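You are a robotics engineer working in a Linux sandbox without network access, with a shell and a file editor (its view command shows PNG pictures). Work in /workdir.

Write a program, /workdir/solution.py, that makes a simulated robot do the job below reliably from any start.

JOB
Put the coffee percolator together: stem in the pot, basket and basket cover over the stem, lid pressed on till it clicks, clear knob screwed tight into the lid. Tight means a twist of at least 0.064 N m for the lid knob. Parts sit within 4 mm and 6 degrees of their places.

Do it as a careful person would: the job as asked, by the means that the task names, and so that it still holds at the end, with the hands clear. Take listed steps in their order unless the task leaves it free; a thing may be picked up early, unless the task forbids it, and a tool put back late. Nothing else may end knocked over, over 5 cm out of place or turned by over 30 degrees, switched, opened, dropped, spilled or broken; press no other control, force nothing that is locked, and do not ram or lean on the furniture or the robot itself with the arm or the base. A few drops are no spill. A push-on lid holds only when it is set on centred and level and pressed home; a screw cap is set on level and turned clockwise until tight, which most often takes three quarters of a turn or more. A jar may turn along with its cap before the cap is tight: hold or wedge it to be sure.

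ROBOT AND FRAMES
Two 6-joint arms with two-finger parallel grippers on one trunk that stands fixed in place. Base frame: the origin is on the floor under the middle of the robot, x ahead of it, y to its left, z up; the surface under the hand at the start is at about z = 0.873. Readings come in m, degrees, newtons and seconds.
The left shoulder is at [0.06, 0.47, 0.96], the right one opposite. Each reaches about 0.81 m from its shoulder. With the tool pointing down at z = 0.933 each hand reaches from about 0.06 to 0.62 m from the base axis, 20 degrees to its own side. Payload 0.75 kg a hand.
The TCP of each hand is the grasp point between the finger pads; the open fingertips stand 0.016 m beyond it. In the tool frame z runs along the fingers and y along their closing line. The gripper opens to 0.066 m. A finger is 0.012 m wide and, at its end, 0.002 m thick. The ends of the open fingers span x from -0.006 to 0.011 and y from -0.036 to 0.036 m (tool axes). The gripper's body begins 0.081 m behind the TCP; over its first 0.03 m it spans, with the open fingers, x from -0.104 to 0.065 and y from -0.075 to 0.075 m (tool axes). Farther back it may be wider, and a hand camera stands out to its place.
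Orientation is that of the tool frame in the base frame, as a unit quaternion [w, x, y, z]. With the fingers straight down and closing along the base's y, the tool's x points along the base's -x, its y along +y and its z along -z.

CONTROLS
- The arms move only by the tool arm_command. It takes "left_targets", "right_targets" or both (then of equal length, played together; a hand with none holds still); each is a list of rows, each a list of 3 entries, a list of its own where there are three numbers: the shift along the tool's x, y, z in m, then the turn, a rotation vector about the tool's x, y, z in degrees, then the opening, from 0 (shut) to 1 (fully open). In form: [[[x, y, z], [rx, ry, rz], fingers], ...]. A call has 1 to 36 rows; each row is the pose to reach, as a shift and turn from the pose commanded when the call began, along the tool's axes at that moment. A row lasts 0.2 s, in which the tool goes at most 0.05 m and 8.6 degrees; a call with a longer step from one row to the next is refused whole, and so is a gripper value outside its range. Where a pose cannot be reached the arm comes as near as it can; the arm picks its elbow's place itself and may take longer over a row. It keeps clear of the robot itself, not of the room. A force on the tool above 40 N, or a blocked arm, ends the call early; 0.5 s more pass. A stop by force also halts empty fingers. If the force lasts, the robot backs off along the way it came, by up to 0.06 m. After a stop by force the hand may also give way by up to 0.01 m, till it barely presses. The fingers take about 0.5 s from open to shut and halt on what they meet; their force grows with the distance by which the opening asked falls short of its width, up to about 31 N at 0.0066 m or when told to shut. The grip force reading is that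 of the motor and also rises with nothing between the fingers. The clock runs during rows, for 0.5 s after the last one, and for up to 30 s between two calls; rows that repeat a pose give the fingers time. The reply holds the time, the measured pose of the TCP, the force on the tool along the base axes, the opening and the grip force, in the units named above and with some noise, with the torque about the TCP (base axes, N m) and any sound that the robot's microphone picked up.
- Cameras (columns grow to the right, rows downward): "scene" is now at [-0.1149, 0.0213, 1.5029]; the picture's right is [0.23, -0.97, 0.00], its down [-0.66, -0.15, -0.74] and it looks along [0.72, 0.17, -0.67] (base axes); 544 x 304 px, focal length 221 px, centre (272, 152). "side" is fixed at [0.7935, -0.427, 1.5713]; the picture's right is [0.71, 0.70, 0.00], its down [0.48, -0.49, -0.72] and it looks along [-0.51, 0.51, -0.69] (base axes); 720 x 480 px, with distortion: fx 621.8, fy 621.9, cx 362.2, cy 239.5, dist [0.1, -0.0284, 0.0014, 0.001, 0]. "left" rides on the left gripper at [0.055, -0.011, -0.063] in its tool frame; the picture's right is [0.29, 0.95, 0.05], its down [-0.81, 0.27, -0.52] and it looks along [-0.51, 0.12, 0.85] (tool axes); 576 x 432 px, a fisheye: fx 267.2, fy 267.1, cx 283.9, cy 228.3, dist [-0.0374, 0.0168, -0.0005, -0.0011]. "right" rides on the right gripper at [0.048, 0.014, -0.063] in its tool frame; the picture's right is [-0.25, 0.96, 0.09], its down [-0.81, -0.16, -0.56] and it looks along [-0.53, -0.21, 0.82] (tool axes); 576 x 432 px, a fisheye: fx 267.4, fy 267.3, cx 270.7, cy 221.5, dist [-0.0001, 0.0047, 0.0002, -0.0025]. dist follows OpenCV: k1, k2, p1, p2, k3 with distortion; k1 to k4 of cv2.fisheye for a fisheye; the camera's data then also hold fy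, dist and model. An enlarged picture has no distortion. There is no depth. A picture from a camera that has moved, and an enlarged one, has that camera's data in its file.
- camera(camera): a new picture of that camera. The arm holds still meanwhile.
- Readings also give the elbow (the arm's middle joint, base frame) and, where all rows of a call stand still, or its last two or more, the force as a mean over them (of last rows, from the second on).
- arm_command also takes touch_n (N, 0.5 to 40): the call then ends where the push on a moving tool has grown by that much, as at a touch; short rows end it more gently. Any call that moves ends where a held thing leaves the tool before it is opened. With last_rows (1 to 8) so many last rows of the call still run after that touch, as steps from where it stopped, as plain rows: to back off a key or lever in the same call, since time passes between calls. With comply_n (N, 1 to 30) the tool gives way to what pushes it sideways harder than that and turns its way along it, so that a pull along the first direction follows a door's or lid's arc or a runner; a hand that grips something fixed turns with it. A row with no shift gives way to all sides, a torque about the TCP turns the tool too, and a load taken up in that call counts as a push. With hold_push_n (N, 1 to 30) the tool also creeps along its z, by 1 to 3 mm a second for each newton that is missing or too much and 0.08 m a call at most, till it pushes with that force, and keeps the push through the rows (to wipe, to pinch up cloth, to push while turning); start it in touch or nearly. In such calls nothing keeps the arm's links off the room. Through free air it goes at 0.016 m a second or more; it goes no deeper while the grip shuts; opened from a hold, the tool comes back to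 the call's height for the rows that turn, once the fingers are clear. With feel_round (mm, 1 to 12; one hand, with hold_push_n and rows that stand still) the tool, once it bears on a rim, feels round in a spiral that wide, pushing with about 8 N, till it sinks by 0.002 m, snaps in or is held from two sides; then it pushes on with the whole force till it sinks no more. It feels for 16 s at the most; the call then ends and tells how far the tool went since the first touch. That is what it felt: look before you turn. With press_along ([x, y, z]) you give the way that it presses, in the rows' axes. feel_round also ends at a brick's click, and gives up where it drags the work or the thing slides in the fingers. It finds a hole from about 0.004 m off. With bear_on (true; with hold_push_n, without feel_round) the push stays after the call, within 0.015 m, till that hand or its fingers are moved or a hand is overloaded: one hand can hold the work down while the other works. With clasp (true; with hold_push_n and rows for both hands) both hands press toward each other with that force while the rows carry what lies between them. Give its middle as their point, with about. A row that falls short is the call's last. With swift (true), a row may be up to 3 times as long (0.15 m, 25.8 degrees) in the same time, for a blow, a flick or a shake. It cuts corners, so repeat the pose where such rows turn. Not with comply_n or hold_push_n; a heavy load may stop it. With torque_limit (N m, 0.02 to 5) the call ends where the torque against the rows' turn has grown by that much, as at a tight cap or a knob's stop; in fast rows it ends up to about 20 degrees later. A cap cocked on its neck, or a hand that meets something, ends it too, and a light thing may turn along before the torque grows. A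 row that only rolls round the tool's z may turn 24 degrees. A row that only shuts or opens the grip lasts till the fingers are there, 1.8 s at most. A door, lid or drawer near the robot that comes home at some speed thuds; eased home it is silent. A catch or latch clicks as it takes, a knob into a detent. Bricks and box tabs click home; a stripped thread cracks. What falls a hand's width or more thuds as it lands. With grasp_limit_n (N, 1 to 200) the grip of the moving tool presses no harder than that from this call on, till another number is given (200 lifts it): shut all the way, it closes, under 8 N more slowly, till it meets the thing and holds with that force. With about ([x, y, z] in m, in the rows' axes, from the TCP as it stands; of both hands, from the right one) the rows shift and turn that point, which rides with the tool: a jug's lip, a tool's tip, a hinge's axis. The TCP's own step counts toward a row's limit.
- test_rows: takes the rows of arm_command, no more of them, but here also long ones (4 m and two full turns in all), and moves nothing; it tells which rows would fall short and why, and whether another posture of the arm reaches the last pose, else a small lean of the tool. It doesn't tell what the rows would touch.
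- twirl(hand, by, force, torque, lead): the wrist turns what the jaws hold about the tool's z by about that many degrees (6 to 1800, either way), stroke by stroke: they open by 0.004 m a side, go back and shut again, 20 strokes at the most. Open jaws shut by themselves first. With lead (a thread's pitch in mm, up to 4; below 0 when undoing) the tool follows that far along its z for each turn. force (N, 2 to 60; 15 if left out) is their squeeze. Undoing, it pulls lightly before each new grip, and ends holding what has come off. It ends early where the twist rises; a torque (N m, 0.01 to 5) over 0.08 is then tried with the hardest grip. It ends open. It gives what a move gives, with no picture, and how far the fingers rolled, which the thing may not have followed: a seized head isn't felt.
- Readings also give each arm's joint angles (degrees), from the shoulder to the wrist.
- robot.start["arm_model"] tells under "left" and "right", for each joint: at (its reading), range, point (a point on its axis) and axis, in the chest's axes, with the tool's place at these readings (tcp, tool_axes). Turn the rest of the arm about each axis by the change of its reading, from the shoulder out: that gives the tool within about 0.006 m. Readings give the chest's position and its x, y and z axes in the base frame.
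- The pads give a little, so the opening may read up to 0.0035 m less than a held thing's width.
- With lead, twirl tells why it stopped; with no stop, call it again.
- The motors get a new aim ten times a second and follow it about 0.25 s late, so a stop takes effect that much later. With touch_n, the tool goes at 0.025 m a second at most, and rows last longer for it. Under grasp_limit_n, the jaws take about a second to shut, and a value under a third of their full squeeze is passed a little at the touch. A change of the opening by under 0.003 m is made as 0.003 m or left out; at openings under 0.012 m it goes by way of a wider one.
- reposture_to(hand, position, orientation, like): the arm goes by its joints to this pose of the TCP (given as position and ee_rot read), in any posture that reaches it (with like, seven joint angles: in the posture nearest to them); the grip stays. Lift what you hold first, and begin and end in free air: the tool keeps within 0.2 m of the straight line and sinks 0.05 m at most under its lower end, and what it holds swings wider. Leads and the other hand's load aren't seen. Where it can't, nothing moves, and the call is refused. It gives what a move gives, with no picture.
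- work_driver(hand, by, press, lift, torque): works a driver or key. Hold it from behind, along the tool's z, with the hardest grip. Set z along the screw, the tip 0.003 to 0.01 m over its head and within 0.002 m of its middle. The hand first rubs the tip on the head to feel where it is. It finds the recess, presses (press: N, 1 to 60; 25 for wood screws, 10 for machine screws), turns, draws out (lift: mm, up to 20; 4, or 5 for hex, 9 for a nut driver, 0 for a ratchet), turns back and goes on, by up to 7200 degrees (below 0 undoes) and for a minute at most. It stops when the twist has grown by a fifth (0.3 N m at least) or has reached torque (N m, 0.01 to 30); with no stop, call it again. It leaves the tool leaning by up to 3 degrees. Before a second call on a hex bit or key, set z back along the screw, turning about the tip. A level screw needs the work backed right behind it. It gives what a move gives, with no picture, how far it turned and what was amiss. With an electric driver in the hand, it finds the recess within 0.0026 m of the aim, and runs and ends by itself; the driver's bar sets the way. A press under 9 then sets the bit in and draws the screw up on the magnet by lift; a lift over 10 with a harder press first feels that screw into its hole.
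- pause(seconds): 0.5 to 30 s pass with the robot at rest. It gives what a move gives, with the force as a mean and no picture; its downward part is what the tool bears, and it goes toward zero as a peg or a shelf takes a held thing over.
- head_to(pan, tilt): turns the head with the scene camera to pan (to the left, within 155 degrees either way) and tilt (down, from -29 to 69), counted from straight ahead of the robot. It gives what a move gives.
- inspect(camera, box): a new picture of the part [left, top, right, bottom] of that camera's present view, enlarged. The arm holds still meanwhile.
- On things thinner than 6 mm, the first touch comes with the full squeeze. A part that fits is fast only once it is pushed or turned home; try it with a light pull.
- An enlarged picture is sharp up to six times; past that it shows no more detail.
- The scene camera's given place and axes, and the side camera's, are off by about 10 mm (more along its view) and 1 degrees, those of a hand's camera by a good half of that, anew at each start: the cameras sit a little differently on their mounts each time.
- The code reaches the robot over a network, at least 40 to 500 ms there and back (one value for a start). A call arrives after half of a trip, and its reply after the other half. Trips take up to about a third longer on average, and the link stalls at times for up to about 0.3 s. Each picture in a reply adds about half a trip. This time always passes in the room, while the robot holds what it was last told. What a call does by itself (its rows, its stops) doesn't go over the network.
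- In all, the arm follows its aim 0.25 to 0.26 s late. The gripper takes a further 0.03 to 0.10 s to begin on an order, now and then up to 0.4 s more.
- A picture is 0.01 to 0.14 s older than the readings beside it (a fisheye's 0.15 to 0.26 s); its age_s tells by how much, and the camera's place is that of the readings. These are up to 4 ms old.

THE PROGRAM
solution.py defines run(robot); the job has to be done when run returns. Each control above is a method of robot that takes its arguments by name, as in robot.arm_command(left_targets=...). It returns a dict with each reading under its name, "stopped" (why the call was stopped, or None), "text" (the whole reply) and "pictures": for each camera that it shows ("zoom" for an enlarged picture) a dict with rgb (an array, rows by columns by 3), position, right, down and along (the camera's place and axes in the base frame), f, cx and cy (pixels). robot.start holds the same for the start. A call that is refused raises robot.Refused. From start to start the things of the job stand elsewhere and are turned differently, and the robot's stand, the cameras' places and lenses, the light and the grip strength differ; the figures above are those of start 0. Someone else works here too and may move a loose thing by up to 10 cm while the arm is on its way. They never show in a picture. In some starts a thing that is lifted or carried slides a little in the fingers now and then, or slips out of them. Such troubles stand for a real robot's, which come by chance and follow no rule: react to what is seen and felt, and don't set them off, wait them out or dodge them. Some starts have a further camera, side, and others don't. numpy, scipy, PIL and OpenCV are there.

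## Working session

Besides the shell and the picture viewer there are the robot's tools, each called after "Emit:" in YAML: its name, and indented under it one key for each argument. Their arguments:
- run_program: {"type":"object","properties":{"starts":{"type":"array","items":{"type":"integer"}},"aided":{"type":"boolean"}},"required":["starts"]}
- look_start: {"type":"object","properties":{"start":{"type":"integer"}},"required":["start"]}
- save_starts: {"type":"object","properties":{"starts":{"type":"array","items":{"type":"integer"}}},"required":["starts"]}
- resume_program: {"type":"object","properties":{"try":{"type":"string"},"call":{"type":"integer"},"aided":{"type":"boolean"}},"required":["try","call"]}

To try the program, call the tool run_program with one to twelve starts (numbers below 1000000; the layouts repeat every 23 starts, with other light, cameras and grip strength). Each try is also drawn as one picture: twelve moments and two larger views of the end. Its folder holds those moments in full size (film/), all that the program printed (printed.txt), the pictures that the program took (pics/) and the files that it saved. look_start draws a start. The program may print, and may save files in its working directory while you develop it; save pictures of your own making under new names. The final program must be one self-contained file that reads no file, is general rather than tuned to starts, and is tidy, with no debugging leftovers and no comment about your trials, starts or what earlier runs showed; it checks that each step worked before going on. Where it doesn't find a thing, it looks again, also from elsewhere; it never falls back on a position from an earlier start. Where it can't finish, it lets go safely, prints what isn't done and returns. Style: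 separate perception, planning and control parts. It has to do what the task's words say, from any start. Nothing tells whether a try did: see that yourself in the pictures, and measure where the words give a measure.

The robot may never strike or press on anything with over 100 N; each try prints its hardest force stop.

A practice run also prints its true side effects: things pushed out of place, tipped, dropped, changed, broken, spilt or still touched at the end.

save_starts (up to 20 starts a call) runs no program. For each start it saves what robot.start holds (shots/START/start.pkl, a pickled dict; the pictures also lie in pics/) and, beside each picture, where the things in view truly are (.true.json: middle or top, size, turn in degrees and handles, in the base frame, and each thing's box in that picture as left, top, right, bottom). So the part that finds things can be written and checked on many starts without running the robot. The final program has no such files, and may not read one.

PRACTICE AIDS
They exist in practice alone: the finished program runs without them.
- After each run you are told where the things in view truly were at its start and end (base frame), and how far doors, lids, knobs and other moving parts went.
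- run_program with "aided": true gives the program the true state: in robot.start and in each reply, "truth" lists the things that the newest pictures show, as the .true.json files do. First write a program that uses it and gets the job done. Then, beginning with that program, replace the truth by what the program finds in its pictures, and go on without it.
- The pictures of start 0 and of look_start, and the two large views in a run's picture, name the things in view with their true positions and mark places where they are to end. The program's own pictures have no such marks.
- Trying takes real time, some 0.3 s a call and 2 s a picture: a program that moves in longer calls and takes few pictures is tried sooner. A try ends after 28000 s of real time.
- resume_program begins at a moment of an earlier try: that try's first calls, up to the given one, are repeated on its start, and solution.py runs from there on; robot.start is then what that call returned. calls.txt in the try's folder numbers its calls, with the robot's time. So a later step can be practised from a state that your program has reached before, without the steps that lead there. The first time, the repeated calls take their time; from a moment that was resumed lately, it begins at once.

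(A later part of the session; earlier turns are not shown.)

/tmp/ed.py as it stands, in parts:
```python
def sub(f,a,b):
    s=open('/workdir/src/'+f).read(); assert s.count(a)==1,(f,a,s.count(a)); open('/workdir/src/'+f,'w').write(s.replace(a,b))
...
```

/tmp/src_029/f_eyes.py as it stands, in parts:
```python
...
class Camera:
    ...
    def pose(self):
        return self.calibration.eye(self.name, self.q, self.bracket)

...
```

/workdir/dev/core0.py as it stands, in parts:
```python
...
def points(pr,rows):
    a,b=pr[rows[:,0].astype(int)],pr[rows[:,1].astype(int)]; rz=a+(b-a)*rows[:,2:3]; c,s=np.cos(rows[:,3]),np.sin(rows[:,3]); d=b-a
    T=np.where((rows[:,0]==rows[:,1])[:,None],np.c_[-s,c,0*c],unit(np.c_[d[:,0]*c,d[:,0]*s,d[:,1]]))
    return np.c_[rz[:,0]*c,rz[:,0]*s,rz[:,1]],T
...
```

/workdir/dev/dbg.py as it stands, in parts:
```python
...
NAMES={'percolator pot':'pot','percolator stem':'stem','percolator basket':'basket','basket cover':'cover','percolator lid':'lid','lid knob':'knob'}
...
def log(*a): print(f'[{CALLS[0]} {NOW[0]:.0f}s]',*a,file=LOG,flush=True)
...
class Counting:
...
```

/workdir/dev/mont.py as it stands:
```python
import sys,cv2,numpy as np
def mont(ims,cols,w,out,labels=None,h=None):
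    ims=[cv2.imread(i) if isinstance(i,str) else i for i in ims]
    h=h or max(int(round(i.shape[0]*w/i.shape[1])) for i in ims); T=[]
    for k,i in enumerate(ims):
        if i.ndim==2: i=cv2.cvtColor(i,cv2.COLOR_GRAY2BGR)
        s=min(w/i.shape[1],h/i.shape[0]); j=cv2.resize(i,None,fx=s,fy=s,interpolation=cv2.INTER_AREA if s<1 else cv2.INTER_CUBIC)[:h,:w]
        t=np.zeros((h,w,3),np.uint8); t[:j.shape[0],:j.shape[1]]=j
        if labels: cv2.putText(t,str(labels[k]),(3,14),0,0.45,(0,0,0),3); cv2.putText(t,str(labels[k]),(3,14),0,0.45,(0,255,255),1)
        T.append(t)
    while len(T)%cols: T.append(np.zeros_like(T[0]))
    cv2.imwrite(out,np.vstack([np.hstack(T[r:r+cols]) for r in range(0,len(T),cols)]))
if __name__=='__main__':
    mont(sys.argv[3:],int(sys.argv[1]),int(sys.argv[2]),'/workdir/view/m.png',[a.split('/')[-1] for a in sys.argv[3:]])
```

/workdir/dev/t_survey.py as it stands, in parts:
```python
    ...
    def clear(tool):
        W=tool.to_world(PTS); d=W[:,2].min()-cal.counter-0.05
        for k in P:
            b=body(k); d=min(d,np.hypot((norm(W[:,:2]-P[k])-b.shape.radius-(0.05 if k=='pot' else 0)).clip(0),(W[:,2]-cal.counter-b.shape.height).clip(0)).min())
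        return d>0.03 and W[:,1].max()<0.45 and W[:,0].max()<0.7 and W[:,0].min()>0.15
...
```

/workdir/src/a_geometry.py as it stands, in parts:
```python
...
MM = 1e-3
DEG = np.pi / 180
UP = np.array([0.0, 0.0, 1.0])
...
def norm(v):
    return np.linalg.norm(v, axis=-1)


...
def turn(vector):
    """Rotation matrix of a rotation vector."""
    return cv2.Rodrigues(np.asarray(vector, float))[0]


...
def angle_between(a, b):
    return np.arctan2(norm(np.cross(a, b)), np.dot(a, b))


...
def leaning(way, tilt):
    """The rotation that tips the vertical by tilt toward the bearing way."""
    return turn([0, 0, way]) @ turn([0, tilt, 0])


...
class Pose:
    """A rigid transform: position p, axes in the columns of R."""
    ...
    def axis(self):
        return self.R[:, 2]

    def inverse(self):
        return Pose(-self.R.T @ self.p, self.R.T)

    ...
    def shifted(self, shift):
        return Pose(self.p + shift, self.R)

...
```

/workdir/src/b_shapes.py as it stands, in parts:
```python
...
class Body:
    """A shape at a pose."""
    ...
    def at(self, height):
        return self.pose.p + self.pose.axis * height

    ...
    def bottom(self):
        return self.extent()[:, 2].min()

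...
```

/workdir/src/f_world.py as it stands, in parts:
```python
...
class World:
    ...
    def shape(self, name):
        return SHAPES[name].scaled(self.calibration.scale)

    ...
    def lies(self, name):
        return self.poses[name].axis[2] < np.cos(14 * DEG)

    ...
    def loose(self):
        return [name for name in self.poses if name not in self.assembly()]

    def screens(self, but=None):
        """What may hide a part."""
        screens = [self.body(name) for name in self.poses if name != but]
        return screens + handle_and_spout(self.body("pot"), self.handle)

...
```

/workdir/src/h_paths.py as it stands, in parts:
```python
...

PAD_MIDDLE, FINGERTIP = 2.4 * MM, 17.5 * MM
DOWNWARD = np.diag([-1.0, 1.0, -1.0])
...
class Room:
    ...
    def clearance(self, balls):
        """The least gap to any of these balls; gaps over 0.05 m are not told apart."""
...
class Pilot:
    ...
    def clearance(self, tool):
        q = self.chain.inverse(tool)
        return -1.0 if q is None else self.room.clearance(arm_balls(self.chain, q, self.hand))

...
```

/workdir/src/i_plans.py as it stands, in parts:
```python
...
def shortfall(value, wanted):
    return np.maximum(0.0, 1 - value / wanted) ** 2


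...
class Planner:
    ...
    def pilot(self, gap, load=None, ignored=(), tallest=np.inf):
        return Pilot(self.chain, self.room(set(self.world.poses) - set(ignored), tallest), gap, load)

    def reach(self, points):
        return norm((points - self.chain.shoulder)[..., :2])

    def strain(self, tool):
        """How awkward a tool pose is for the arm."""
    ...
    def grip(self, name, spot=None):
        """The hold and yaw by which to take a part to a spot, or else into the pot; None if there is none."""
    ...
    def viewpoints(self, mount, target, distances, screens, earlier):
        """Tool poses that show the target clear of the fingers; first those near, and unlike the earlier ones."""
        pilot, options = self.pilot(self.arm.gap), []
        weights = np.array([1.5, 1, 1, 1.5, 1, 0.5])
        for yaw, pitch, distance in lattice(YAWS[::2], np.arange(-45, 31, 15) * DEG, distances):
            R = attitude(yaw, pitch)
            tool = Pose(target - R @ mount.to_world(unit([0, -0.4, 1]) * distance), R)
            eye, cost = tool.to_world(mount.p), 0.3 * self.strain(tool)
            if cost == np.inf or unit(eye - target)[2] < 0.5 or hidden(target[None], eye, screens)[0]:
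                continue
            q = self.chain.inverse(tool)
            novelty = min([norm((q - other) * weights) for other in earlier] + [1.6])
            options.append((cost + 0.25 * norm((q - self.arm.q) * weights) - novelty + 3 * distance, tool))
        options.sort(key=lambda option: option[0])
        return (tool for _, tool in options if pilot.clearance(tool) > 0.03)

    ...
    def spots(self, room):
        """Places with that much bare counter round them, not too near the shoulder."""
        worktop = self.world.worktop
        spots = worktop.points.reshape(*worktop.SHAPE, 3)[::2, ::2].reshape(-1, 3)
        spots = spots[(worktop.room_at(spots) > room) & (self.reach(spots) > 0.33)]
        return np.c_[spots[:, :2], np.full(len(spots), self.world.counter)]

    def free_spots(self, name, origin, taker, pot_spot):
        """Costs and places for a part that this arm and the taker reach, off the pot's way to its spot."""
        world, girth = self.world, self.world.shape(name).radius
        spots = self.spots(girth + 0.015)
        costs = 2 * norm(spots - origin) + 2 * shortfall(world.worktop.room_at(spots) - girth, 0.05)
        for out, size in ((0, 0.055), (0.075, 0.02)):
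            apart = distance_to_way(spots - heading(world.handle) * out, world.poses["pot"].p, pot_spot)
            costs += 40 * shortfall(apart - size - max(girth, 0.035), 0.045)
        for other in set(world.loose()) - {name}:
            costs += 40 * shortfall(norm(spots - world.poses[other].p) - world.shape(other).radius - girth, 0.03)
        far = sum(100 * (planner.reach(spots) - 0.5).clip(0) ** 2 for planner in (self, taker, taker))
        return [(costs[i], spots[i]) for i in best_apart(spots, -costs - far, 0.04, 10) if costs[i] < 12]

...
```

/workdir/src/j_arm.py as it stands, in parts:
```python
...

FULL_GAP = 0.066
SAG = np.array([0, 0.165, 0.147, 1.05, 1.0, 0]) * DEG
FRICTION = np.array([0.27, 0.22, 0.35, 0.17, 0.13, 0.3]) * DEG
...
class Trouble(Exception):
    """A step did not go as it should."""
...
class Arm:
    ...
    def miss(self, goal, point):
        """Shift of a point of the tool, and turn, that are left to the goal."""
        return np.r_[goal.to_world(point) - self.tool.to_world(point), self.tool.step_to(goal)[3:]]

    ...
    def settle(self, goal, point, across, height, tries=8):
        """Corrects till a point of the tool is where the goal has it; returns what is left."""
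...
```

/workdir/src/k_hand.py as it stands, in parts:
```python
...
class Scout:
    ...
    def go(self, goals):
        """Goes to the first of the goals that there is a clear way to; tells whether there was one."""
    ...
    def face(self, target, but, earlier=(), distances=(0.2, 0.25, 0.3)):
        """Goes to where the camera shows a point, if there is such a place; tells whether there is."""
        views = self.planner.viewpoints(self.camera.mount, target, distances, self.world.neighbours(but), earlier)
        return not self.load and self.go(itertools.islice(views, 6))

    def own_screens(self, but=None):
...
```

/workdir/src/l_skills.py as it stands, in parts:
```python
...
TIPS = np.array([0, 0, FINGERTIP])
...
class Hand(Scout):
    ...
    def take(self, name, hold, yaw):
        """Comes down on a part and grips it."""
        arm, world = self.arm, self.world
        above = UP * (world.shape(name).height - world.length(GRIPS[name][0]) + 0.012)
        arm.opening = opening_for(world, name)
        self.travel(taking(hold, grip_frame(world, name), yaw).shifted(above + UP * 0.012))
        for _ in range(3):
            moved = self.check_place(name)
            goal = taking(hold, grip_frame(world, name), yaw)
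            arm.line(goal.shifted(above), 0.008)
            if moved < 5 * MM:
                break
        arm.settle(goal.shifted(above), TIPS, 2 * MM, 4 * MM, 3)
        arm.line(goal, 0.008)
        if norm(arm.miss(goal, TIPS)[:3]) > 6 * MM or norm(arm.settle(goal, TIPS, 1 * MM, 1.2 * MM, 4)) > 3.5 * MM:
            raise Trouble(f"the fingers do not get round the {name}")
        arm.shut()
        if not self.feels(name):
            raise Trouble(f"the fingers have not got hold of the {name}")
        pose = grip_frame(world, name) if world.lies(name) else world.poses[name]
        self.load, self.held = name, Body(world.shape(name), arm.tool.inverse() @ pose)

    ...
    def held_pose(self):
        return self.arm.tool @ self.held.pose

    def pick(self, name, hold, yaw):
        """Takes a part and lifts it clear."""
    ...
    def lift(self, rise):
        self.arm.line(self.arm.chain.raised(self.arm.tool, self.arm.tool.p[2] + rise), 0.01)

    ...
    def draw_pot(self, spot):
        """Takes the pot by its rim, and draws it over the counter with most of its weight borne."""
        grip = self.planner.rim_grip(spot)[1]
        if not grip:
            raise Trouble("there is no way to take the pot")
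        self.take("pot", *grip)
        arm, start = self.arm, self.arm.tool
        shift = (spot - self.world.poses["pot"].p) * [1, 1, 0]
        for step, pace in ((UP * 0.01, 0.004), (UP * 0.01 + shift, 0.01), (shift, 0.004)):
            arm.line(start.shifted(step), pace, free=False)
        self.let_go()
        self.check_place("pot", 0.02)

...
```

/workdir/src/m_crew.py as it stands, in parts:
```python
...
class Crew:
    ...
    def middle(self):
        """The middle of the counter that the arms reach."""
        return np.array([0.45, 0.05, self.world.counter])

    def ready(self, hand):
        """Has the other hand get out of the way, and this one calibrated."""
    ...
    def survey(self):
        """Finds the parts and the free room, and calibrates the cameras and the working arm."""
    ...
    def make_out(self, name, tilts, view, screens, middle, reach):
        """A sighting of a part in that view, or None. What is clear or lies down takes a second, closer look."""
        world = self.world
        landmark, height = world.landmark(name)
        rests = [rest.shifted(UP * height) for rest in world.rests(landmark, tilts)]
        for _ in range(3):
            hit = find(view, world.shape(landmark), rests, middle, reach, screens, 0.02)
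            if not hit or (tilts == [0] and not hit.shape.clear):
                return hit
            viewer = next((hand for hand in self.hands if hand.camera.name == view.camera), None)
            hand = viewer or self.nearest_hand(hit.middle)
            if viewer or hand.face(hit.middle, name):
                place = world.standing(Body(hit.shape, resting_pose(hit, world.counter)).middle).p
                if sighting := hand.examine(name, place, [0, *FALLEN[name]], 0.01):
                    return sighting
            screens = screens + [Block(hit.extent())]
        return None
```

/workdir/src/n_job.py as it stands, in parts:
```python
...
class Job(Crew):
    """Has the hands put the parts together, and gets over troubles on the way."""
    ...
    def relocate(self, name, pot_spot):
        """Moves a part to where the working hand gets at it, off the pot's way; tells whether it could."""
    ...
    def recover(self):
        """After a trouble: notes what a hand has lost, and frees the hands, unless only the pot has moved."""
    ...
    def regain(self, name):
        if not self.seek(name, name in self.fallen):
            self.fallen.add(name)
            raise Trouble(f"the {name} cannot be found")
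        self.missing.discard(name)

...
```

```bash
cd /workdir && cut -c1-150 runs/034_start124/log.txt | awk -F'[][ ]' '($2>=119 && $2<=139)||($2>=166 && $2<=184)||($2>=220&&$2<=228)'; echo; cut -c1-150 runs/034_start117/log.txt | awk -F'[][ ]' '($2>=98 && $2<=109)||($2>=168 && $2<=180)'; python3 dev/mont.py 3 500 runs/034_start124/v03[5678]*jpg runs/034_start123/v030*jpg runs/034_start123/v033*jpg
```

```text
[119 282s]   v34 pot sc 0.86 sh 0.39 lk 1.39 r20 d [-0.6 -0.   0.4] tilt [ 0.4 -0.2]
[119 282s] RELOCATE  stem [483.7 157.2 860.5]
[119 282s] TAKE left stem -2.9670597283903604
[121 293s]   v35 stem sc 0.73 sh 0.48 lk 1.10 r15 d [-0.3  3.3 -0.4] tilt [-29.9  46.9]
[122 295s]   settle [-0.7 -1.1 -0. ]
[127 301s]   settle [-1.4 -0.1 -3.1]
[129 304s]   took gap 5.9 pitch -65 q [ 48.2  38.   76.1  34.4  28.4 -28.2]
[131 306s]   v36 stem sc 0.78 sh 0.16 lk 0.00 r8 d [2.6 0.4 2. ] tilt [-30.1  46.6]
[131 306s] SET_DOWN left [452.   20.  860.2]
[135 326s]   v37 stem sc 0.78 sh 0.16 lk 0.00 r8 d [ 0.2 -0.9  0.1] tilt [ 0.1 -0.4]
[136 328s] LET_GO left
[139 332s]   v38 stem sc 0.00 sh 0.00 lk 0.00 r15 d [0. 0. 0.] tilt [0. 0.]
[139 332s] TROUBLE the stem is not where it was expected
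[139 332s] RECOVER 
[166 387s]   v44 examine stem sc 0.81 sh 0.72 [350.8 291.2 881.2] tilt 104 way 97
[166 387s] RELOCATE  stem [483.7 157.2 860.5]
[166 387s] TAKE left stem -2.9670597283903604
[168 410s]   v45 stem sc 0.75 sh 0.53 lk 1.14 r15 d [-0.4 -2.  -0.8] tilt [-6.4 55.2]
[169 411s]   settle [-0.1 -0.5  0.2]
[174 418s]   settle [ 0.3  0.1 -2.9]
[176 420s]   took gap 5.9 pitch -65 q [  -0.6    6.5  129.6   51.9   57.5 -112.5]
[178 422s]   v46 stem sc 0.72 sh 0.16 lk 0.00 r8 d [ 3.8 -0.4  0.8] tilt [-6.7 55.3]
[178 422s] SET_DOWN left [316.  196.  860.2]
[180 429s]   v47 stem sc 0.73 sh 0.16 lk 0.00 r8 d [-2.2 -1.4  0.2] tilt [ 1.  -0.3]
[181 431s] LET_GO left
[184 435s]   v48 stem sc 0.00 sh 0.00 lk 0.00 r15 d [0. 0. 0.] tilt [0. 0.]
[184 435s] TROUBLE the stem is not where it was expected
[184 435s] RECOVER 
[221 497s]   v57 basket sc 0.90 sh 0.72 lk 1.58 r15 d [2.4 1.9 1.4] tilt [ 0.4 -0.1]
[223 500s]   settle [ 0.5 -0.8  2. ]
[228 507s]   settle [ 0.9 -0.5  4. ]
[228 507s] TROUBLE the fingers do not get round the basket
[228 507s] RECOVER 

[99 262s]   v27 lid sc 0.89 sh 1.00 lk 1.57 r15 d [ 0.6 -1.6 -1.1] tilt [ 0.1 -0. ]
[99 262s] FACE right [ 330.8 -124.8  872.7] cover
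[101 268s]   v28 cover sc 0.80 sh 1.00 lk 1.46 r15 d [-0.   0.7  1.6] tilt [-0.1 -0.1]
[101 268s] TAKE right stem -2.9670597283903604
[103 276s]   v29 stem sc 0.67 sh 0.57 lk 1.13 r15 d [-2.4 -2.4 -0.1] tilt [-40.6 -37.8]
[104 278s]   settle [ 0.9 -1.8  0.1]
[109 285s]   settle [ 0.4 -1.5 -3.5]
[109 285s] TROUBLE the fingers do not get round the stem
[109 285s] RECOVER 
[169 458s]   took gap 6.7 pitch 65 q [ 40.1  39.4  75.6  29.6  26.2 157.3]
[171 461s]   v41 stem sc 0.92 sh 0.22 lk 0.00 r8 d [1.9 1.6 0.1] tilt [-38.6  39.9]
[171 461s] SET_DOWN left [396.  -28.  862.8]
[174 477s]   v42 stem sc 0.94 sh 0.23 lk 0.00 r8 d [ 5.9 -1.   0.4] tilt [-2.3 -0.4]
[175 480s] LET_GO left
[178 484s]   v43 stem sc 0.70 sh 0.27 lk 0.00 r15 d [-7.6 -2.8 -0.2] tilt [4.6 1.4]
[178 484s] TAKE left stem -0.8726646259971648
[180 490s]   v44 stem sc 0.18 sh 0.63 lk 0.36 r15 d [11.2 -2.2 20.9] tilt [-6.4  2. ]
[180 490s] TROUBLE the stem is not where it was expected
[180 490s] RECOVER 
```

View /workdir/view/m.png

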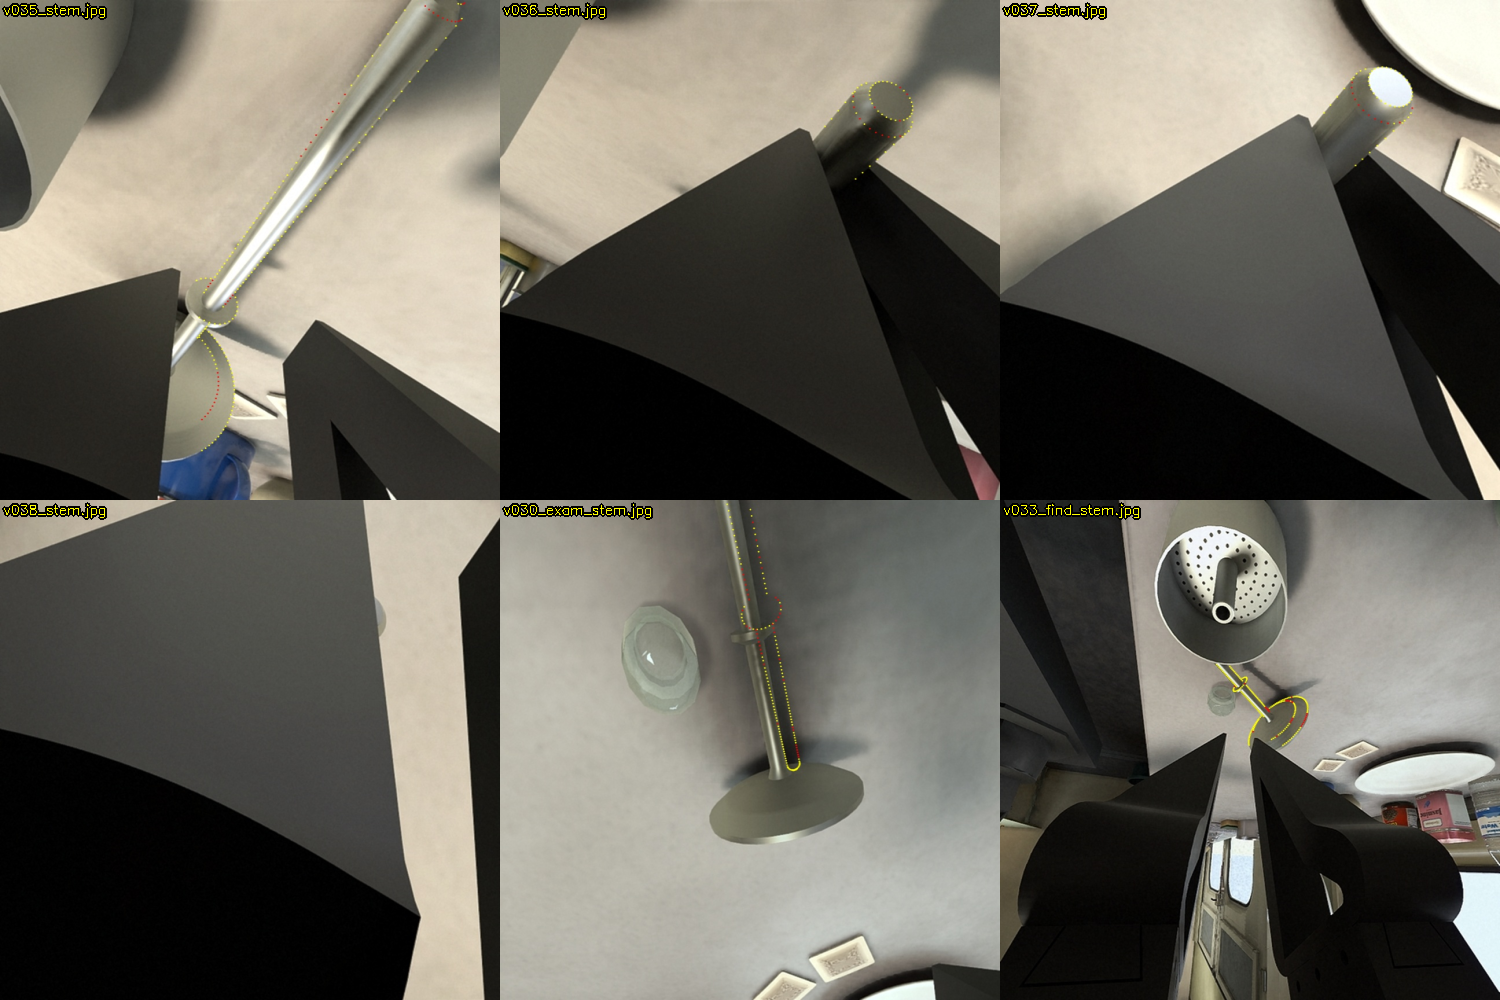

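```bash
cd /workdir/dev && python3 - <<'E'
from ed import *
sub('k_hand.py','''        return not self.load and self.go(itertools.islice(views, 6))
''','''        there = not self.load and self.go(itertools.islice(views, 6))
        if there and self.arm.opening < FULL_GAP:
            self.arm.grip(FULL_GAP)
        return there
''')
sub('j_arm.py','FULL_GAP = 0.066\n','')
sub('h_paths.py','PAD_MIDDLE, FINGERTIP = 2.4 * MM, 17.5 * MM','PAD_MIDDLE, FINGERTIP, FULL_GAP = 2.4 * MM, 17.5 * MM, 66 * MM')
sub('i_plans.py','''        pilot, options = self.pilot(self.arm.gap), []
        weights''','''        pilot, options = self.pilot(FULL_GAP), []
        weights''')
sub('l_skills.py','''        if norm(arm.miss(goal, TIPS)[:3]) > 6 * MM or norm(arm.settle(goal, TIPS, 1 * MM, 1.2 * MM, 4)) > 3.5 * MM:
''','''        blocked = norm(arm.miss(goal, TIPS)[:3]) > 6 * MM
        if blocked or norm(arm.settle(goal, TIPS, 1 * MM, 1.2 * MM, 4) / [3.5, 3.5, 5]) > MM:
''')
sub('m_crew.py','''            if viewer or hand.face(hit.middle, name):
''','''            ahead = viewer and angle_between(hand.camera.pose.axis, hit.middle - hand.camera.pose.p) < 25 * DEG
            if ahead or hand.face(hit.middle, name) or viewer:
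''')
sub('n_job.py','''        if not grip:
            raise Trouble(f"there is no way to take the {name}")
        self.ready(hand).pick(name, *grip)
''','''        if grip:
            self.ready(hand).pick(name, *grip)
        elif not any(self.relocate(other, world.poses["pot"].p) for other in world.crowding(name)):
            raise Trouble(f"there is no way to take the {name}")
''')
sub('f_world.py','''    def screens(self, but=None):''','''    def footprint(self, name):
        """Discs (x, y, radius) that cover a part as seen from above."""
        body = self.body(name)
        return np.array([(*body.at(z)[:2], r) for r, z in body.shape.profile])

    def room_round(self, name, points):
        """How far points lie from a part, as seen from above."""
        discs = self.footprint(name)
        return (norm(points[..., None, :2] - discs[:, :2]) - discs[:, 2]).min(axis=-1)

    def crowding(self, name):
        """The loose parts that may keep a hand from that one, the nearest first."""
        gaps = {other: self.room_round(name, self.body(other).middle) - self.shape(other).radius
                for other in self.loose() if other != name}
        return sorted((other for other in gaps if gaps[other] < 0.07), key=gaps.get)

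    def screens(self, but=None):''')
sub('i_plans.py','''            costs += 40 * shortfall(norm(spots - world.poses[other].p) - world.shape(other).radius - girth, 0.03)
''','''            costs += 40 * shortfall(world.room_round(other, spots) - girth, 0.09 if world.lies(other) else 0.03)
''')
E
cat > t_fall.py <<'E'
# dev only: lets a part fall again and again, and has it stood up
PARTS=['knob']*8; TILTS=(30,110); HEIGHT=(0.01,0.04)
def tell(robot,name):
    for t in robot.camera(camera='scene').get('truth',[]):
        if NAMES.get(t['name'])==name: log('  TRUTH',name,np.array(t['centre'])/MM,'tilt',t['tilt'],'yaw',t['yaw']); return t['centre'][2]>0.8
    return True
def drop(s,rng):
    arm,name=s.arm,s.load; pilot=s.planner.pilot(arm.gap,s.held); spots=s.planner.spots(0.12); spots=spots[s.planner.reach(spots)<0.62]
    for _ in range(60000):
        b=Body(s.held.shape,Pose(R=leaning(rng.uniform(0,6.3),rng.uniform(*TILTS)*DEG)@turn(UP*rng.uniform(0,6.3))))
        tool=b.pose.shifted(rng.choice(spots)-np.r_[b.middle[:2],b.bottom()-rng.uniform(*HEIGHT)])@s.held.pose.inverse()
        if tool.axis[2]<0 and s.planner.strain(tool)<3 and pilot.clearance(tool)>0.008 and s.go([tool]): break
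    log('DROP',name,s.held_pose().p/MM,s.held_pose().axis); arm.grip(arm.gap+0.025); s.lift(0.05); arm.grip(0); return tell(arm.robot,name)
def run(robot):
    rng=np.random.default_rng(int(abs(sum(robot.start['left_contact_force'])*1000+robot.start['left_position'][0]*1e6)))
    J=Job(Counting(robot)); J.survey(); J.surveyed=True; W=J.world; todo=list(PARTS); name=todo[0]; bad=0
    for _ in range(150):
        try:
            if J.upset: J.recover()
            elif J.missing: J.regain(min(J.missing))
            elif W.lies(name) or J.worker.planner.grip(name,W.poses[name].p)[0]>5:
                J.moved.clear()
                if not(J.relocate(name,W.poses['pot'].p) or any(J.relocate(o,W.poses['pot'].p) for o in W.crowding(name))): log('STUCK',name); break
                tell(J.robot,name)
            elif not todo: break
            elif name!=todo[0]: name=todo[0]
            else:
                J.ready(J.worker).pick(name,*J.worker.planner.grip(name,W.poses[name].p)[1]); todo.pop(0); J.upset=True; bad=0
                if not drop(J.worker,rng): break
        except Trouble as e:
            getattr(e,'seen',0) or log('TROUBLE',e); J.upset=True; bad+=1
            if isinstance(e,Missing): J.missing.add(e.name)
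            if bad>5: break
    log('END')
E
cd .. && dev/mk.sh dev/dbg.py dev/t_full.py dev/t_fall.py
```

```text
2505 solution.py
```

Emit:
run_program:
  starts: [117,122,126]
  aided: true

```text
start 117: the program ran to its end; ended at 653 s after 155 calls; force stops 0; side effects: none; picture: runs/035_start117/film.png
truly, at the start (base frame, m): percolator pot middle [0.553, 0.04, 0.932], turned -3.0 degrees; percolator stem middle [0.405, -0.035, 0.936], turned 153.0 degrees; percolator basket middle [0.446, -0.172, 0.885], turned -169.0 degrees; basket cover middle [0.54, 0.166, 0.872], turned 134.0 degrees; percolator lid middle [0.389, 0.167, 0.879], turned -94.0 degrees; lid knob middle [0.435, 0.05, 0.876], turned 48.0 degrees; tea bag middle [0.579, -0.207, 0.865]; dial middle [0.667, 0.175, 0.909], turned to 0.0 degrees (shut 0.0, open 355.0); tea bag middle [0.567, -0.271, 0.865]; wooden spoon middle [0.366, 0.115, 0.709], turned -96.0 degrees; kitchen timer middle [0.667, 0.175, 0.879], turned -99.0 degrees; utensil drawer middle [0.437, -0.013, 0.732], slid to 0.0278 (shut 0.0, open 0.36)
truly, at the end (base frame, m): percolator pot middle [0.553, 0.04, 0.932], turned -3.0 degrees; percolator stem middle [0.405, -0.035, 0.936], turned 153.0 degrees; percolator basket middle [0.328, -0.118, 0.885], turned -122.0 degrees; basket cover middle [0.54, 0.166, 0.872], turned 134.0 degrees; percolator lid middle [0.389, 0.167, 0.879], turned -94.0 degrees; lid knob middle [0.478, 0.009, 0.878], turned 84.0 degrees; utensil drawer middle [0.437, -0.013, 0.732], slid to 0.0278 (shut 0.0, open 0.36); tea bag middle [0.579, -0.207, 0.865]; tea bag middle [0.567, -0.271, 0.865]; wooden spoon middle [0.366, 0.115, 0.709], turned -96.0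 degrees; enamel mug middle [0.563, -0.356, 0.899], turned 128.0 degrees; side plate middle [0.719, -0.25, 0.871], turned -81.0 degrees; dial middle [0.667, 0.175, 0.909], turned to 0.0 degrees (shut 0.0, open 355.0)
truly, parts that move: dial turns from 0 (shut) to 355 (open) degrees: 0 at the start, 0 to 0 on the way, 0 at the end; utensil drawer slides from 0 (shut) to 360 (open) mm: 27.8 at the start, 27.8 to 27.8 on the way, 27.8 at the end

start 122: the program ran to its end; ended at 320 s after 122 calls; force stops 0; side effects: none; picture: runs/035_start122/film.png
truly, at the start (base frame, m): percolator pot middle [0.594, 0.05, 0.936], turned 95.0 degrees; percolator stem middle [0.38, 0.285, 0.94], turned 175.0 degrees; percolator basket middle [0.515, 0.287, 0.89], turned 92.0 degrees; basket cover middle [0.412, 0.024, 0.877], turned -62.0 degrees; percolator lid middle [0.433, -0.188, 0.884], turned -14.0 degrees; lid knob middle [0.464, 0.205, 0.881], turned 10.0 degrees; tea strainer middle [0.343, -0.152, 0.73], turned -84.0 degrees; tea bag middle [0.594, -0.16, 0.87]; wooden spoon middle [0.335, 0.15, 0.714], turned -92.0 degrees; tea bag middle [0.586, -0.225, 0.87]; utensil drawer middle [0.415, 0.026, 0.737], slid to 0.0528 (shut 0.0, open 0.36)
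truly, at the end (base frame, m): percolator pot middle [0.594, 0.05, 0.936], turned 95.0 degrees; percolator stem middle [0.38, 0.285, 0.94], turned 175.0 degrees; percolator basket middle [0.515, 0.287, 0.89], turned 92.0 degrees; basket cover middle [0.411, 0.023, 0.877], turned -62.0 degrees; percolator lid middle [0.433, -0.188, 0.884], turned -14.0 degrees; lid knob middle [0.529, 0.02, 0.883], turned 18.0 degrees; utensil drawer middle [0.415, 0.026, 0.737], slid to 0.0528 (shut 0.0, open 0.36); dial middle [0.671, 0.24, 0.915], turned to 0.0 degrees (shut 0.0, open 355.0); kitchen timer middle [0.671, 0.24, 0.884], turned -69.0 degrees; tea bag middle [0.594, -0.16, 0.87]; wooden spoon middle [0.335, 0.15, 0.714], turned -92.0 degrees; tea bag middle [0.586, -0.225, 0.87]; pepper shaker middle [0.764, 0.237, 0.908], turned -92.0 degrees; cereal bowl middle [0.796, 0.015, 0.901], turned -60.0 degrees; salt shaker middle [0.808, 0.176, 0.913], turned -138.0 degrees; tea strainer middle [0.343, -0.152, 0.73], turned -84.0 degrees
truly, parts that move: utensil drawer slides from 0 (shut) to 360 (open) mm: 52.8 at the start, 52.8 to 52.8 on the way, 52.8 at the end; dial turns from 0 (shut) to 355 (open) degrees: 0 at the start, 0 to 0 on the way, 0 at the end

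start 126: the program ran to its end; ended at 1838 s after 423 calls; force stops 0; side effects: none; picture: runs/035_start126/film.png
truly, at the start (base frame, m): percolator pot middle [0.487, 0.106, 0.929], turned 25.0 degrees; percolator stem middle [0.344, 0.253, 0.932], turned 73.0 degrees; percolator basket middle [0.46, 0.27, 0.885], turned 105.0 degrees; basket cover middle [0.319, 0.072, 0.873], turned -177.0 degrees; percolator lid middle [0.409, -0.07, 0.879], turned -120.0 degrees; lid knob middle [0.401, 0.204, 0.877], turned -81.0 degrees; dial middle [0.571, 0.314, 0.911], turned to 0.0 degrees (shut 0.0, open 355.0); kitchen timer middle [0.571, 0.314, 0.881], turned -59.0 degrees; pepper shaker middle [0.647, 0.334, 0.907], turned -93.0 degrees; salt shaker middle [0.67, 0.269, 0.909], turned -70.0 degrees; dish brush middle [0.619, 0.409, 0.884], turned 7.0 degrees; enamel mug middle [0.592, -0.288, 0.903], turned -146.0 degrees; utensil drawer middle [0.439, 0.074, 0.734], slid to 0.0 (shut 0.0, open 0.36)
truly, at the end (base frame, m): percolator pot middle [0.574, 0.07, 0.929], turned 25.0 degrees; percolator stem middle [0.585, 0.229, 0.932], turned 86.0 degrees; percolator basket middle [0.441, 0.358, 0.885], turned 105.0 degrees; basket cover middle [0.334, 0.168, 0.873], turned -161.0 degrees; percolator lid middle [0.344, 0.287, 0.879], turned 29.0 degrees; lid knob middle [0.418, 0.045, 0.879], turned 86.0 degrees; dial middle [0.571, 0.314, 0.911], turned to 0.0 degrees (shut 0.0, open 355.0); kitchen timer middle [0.571, 0.314, 0.881], turned -59.0 degrees; pepper shaker middle [0.647, 0.334, 0.907], turned -93.0 degrees; utensil drawer middle [0.439, 0.074, 0.734], slid to 0.0 (shut 0.0, open 0.36); salt shaker middle [0.67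, 0.269, 0.909], turned -70.0 degrees; dish brush middle [0.619, 0.409, 0.884], turned 7.0 degrees; enamel mug middle [0.592, -0.288, 0.903], turned -146.0 degrees; cereal bowl middle [0.744, 0.142, 0.897], turned -91.0 degrees; tea bag middle [0.6, -0.079, 0.867]
truly, parts that move: dial turns from 0 (shut) to 355 (open) degrees: 0 at the start, 0 to 0 on the way, 0 at the end; utensil drawer slides from 0 (shut) to 360 (open) mm: 0 at the start, 0 to 0 on the way, 0 at the end; spray bottle trigger turns from 0 (shut) to 20 (open) degrees: -0 at the start, -0 to -0 on the way, -0 at the end
```

```bash
cd /workdir && for s in 117 122 126; do echo == $s; sed -n '/DROP/,$p' runs/035_start$s/log.txt | grep -E "DROP|TRUTH|examine|TROUBLE|!!|STUCK|took|SET_DOWN" | sed 's/ \+/ /g' | cut -d']' -f2- | cut -c1-80 | sed 's/ q \[.*//' | uniq | head -36; done
```

```text
== 117
 DROP knob [428.3 49.7 904. ] [-0.6 0.1 0.8]
 TRUTH knob [409. 53. 878.] tilt 90 yaw -103.0
 v19 examine knob sc 0.63 sh 1.00 [405.1 55.4 880.8] tilt 90 way 167
 took gap 30.0 pitch -40
 SET_DOWN left [364. 68. 862.7]
 !! None stopped in row 5 (left hand): the held thing left the tool; the command
 TROUBLE the left arm was stopped: stopped in row 5 (left hand): the held thing 
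 v32 examine knob None
 v35 examine knob None
 v37 examine knob None
 v39 examine knob None
 v44 examine knob None
 v46 examine knob None
 v48 examine knob None
 v51 examine knob sc 0.44 sh 1.00 [ 576.2 -202.5 862.6] tilt 123 way -50
 took gap 12.4 pitch 0
 SET_DOWN right [ 324. -116. 862.4]
 !! None stopped in row 5 (right hand): the held thing left the tool; the comman
 TROUBLE the right arm was stopped: stopped in row 5 (right hand): the held thin
 took gap 12.4 pitch 0
 SET_DOWN right [ 324. -116. 862.4]
 TRUTH knob [478. 9. 878.] tilt 128 yaw 84.0
 STUCK knob
== 122
 DROP knob [444.5 94.5 892.4] [-0.7 -0.2 0.7]
 TRUTH knob [415. 79. 883.] tilt 129 yaw 157.0
 v18 examine knob sc 0.51 sh 0.98 [411.2 80.6 878.8] tilt 121 way 178
 took gap 30.4 pitch -40
 SET_DOWN left [388. 148. 865.9]
 TROUBLE the knob is not where it was expected
 v28 examine knob sc 0.58 sh 1.00 [384. 146.8 881.9] tilt 50 way -170
 took gap 30.0 pitch -10
 SET_DOWN left [396. 148. 865.9]
 TRUTH knob [401. 146. 881.] tilt 0 yaw 71.0
 took gap 30.0 pitch 0
 DROP knob [464.4 40.7 908.6] [0.2 0.8 0.5]
 TRUTH knob [529. 20. 883.] tilt 90 yaw 18.0
 v37 examine knob sc 0.53 sh 0.22 [552. 18.8 891.1] tilt 91 way 149
 STUCK knob
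== 126
 DROP knob [422.4 209.7 901.1] [-0.8 -0.4 0.5]
 TRUTH knob [440. 219. 877.] tilt 0 yaw 125.0
 v16 examine knob sc 0.66 sh 1.00 [436.5 216.7 876.8] tilt 0 way -159
 took gap 28.2 pitch 10
 SET_DOWN left [396. 324. 863.4]
 TRUTH knob [401. 326. 877.] tilt 0 yaw 175.0
 took gap 28.2 pitch 15
 DROP knob [390.2 166.8 891.5] [-0.8 -0.2 0.6]
 TRUTH knob [387. 168. 877.] tilt 0 yaw 87.0
 v24 examine knob sc 0.63 sh 1.00 [383.6 164.9 876.9] tilt 0 way -178
 took gap 27.9 pitch -30
 DROP knob [378.1 186.3 883.9] [-0.4 -0.4 0.8]
 TRUTH knob [383. 194. 877.] tilt 0 yaw 27.0
 v28 examine knob sc 0.57 sh 1.00 [380.7 191.7 876.4] tilt 0 way 139
 took gap 27.9 pitch 5
 DROP knob [416. 35.2 910.7] [-0.8 0.1 0.5]
 TRUTH knob [410. 38. 879.] tilt 90 yaw 84.0
 v33 examine knob sc 0.54 sh 1.00 [407.5 35.9 878.5] tilt 90 way 173
 took gap 27.9 pitch 45
 SET_DOWN left [308. 156. 863.4]
 TRUTH knob [313. 157. 877.] tilt 0 yaw -113.0
 took gap 27.9 pitch 0
 DROP knob [385.5 167.5 906.9] [-0.9 -0.2 0.4]
 TRUTH knob [426. 232. 880.] tilt 51 yaw 113.0
 v42 examine knob sc 0.66 sh 0.97 [423.5 229.9 878.2] tilt 50 way -55
 took gap 11.6 pitch 10
 SET_DOWN left [436. 356. 863.4]
 TRUTH knob [398. 238. 880.] tilt 50 yaw 159.0
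 TROUBLE the knob is not where it was expected
 v49 examine knob None
 v51 examine knob None
 v54 examine knob None
 v57 examine knob None
 v60 examine knob None
 v62 examine knob None
 v64 examine knob None
```

```bash
cd /workdir && grep -E "find knob" runs/035_start117/log.txt | sed -n 4,14p | cut -c1-100; grep -E "find knob|knob sc" runs/035_start126/log.txt | sed -n '/v42/,$p' | head -9 | cut -c1-100; python3 dev/mont.py 3 520 runs/035_start117/v02[24]_find*jpg runs/035_start117/v032*jpg runs/035_start126/v04[2]*jpg runs/035_start126/v04[89]*jpg
```

```text
[79 206s]   v22 find knob left rests 1 None
[79 206s]   v23 find knob left rests 45 None
[84 231s]   v24 find knob scene rests 1 lk 1.09 [ 516.3 -186.1  901.5] 1.00
[102 276s]   v33 find knob scene rests 1 None
[102 276s]   v34 find knob scene rests 45 lk 1.44 [496.  -43.5 855.8] -0.01
[105 319s]   v36 find knob scene rests 45 lk 1.43 [ 571.7 -171.9  876.4] -0.04
[108 364s]   v38 find knob scene rests 45 lk 1.38 [539.8 -47.5 854.9] -0.01
[113 417s]   v40 find knob left rests 1 None
[113 417s]   v41 find knob left rests 45 None
[116 446s]   v42 find knob right rests 1 None
[116 446s]   v43 find knob right rests 45 lk 1.22 [ 595.3 -180.9  849.5] 0.59
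[187 504s]   v42 examine knob sc 0.66 sh 0.97 [423.5 229.9 878.2] tilt 50 way -55
[207 579s]   v47 knob sc 0.28 sh 0.92 lk 0.77 r15 d [-19.3   0.3   4.5] tilt [ 26.3 -36.2]
[213 596s]   v48 find knob left rests 1 lk 1.28 [395.7 237.2 877.3] 1.00
[215 600s]   v50 find knob left rests 1 lk 1.26 [400.3 244.  868.2] 1.00
[216 600s]   v52 find knob left rests 1 None
[216 600s]   v53 find knob left rests 45 lk 1.17 [395.7 237.7 904.3] -1.00
[217 600s]   v55 find knob left rests 45 None
[222 676s]   v56 find knob scene rests 1 lk 1.16 [405.2 239.4 855. ] 1.00
[224 688s]   v58 find knob scene rests 1 None
```

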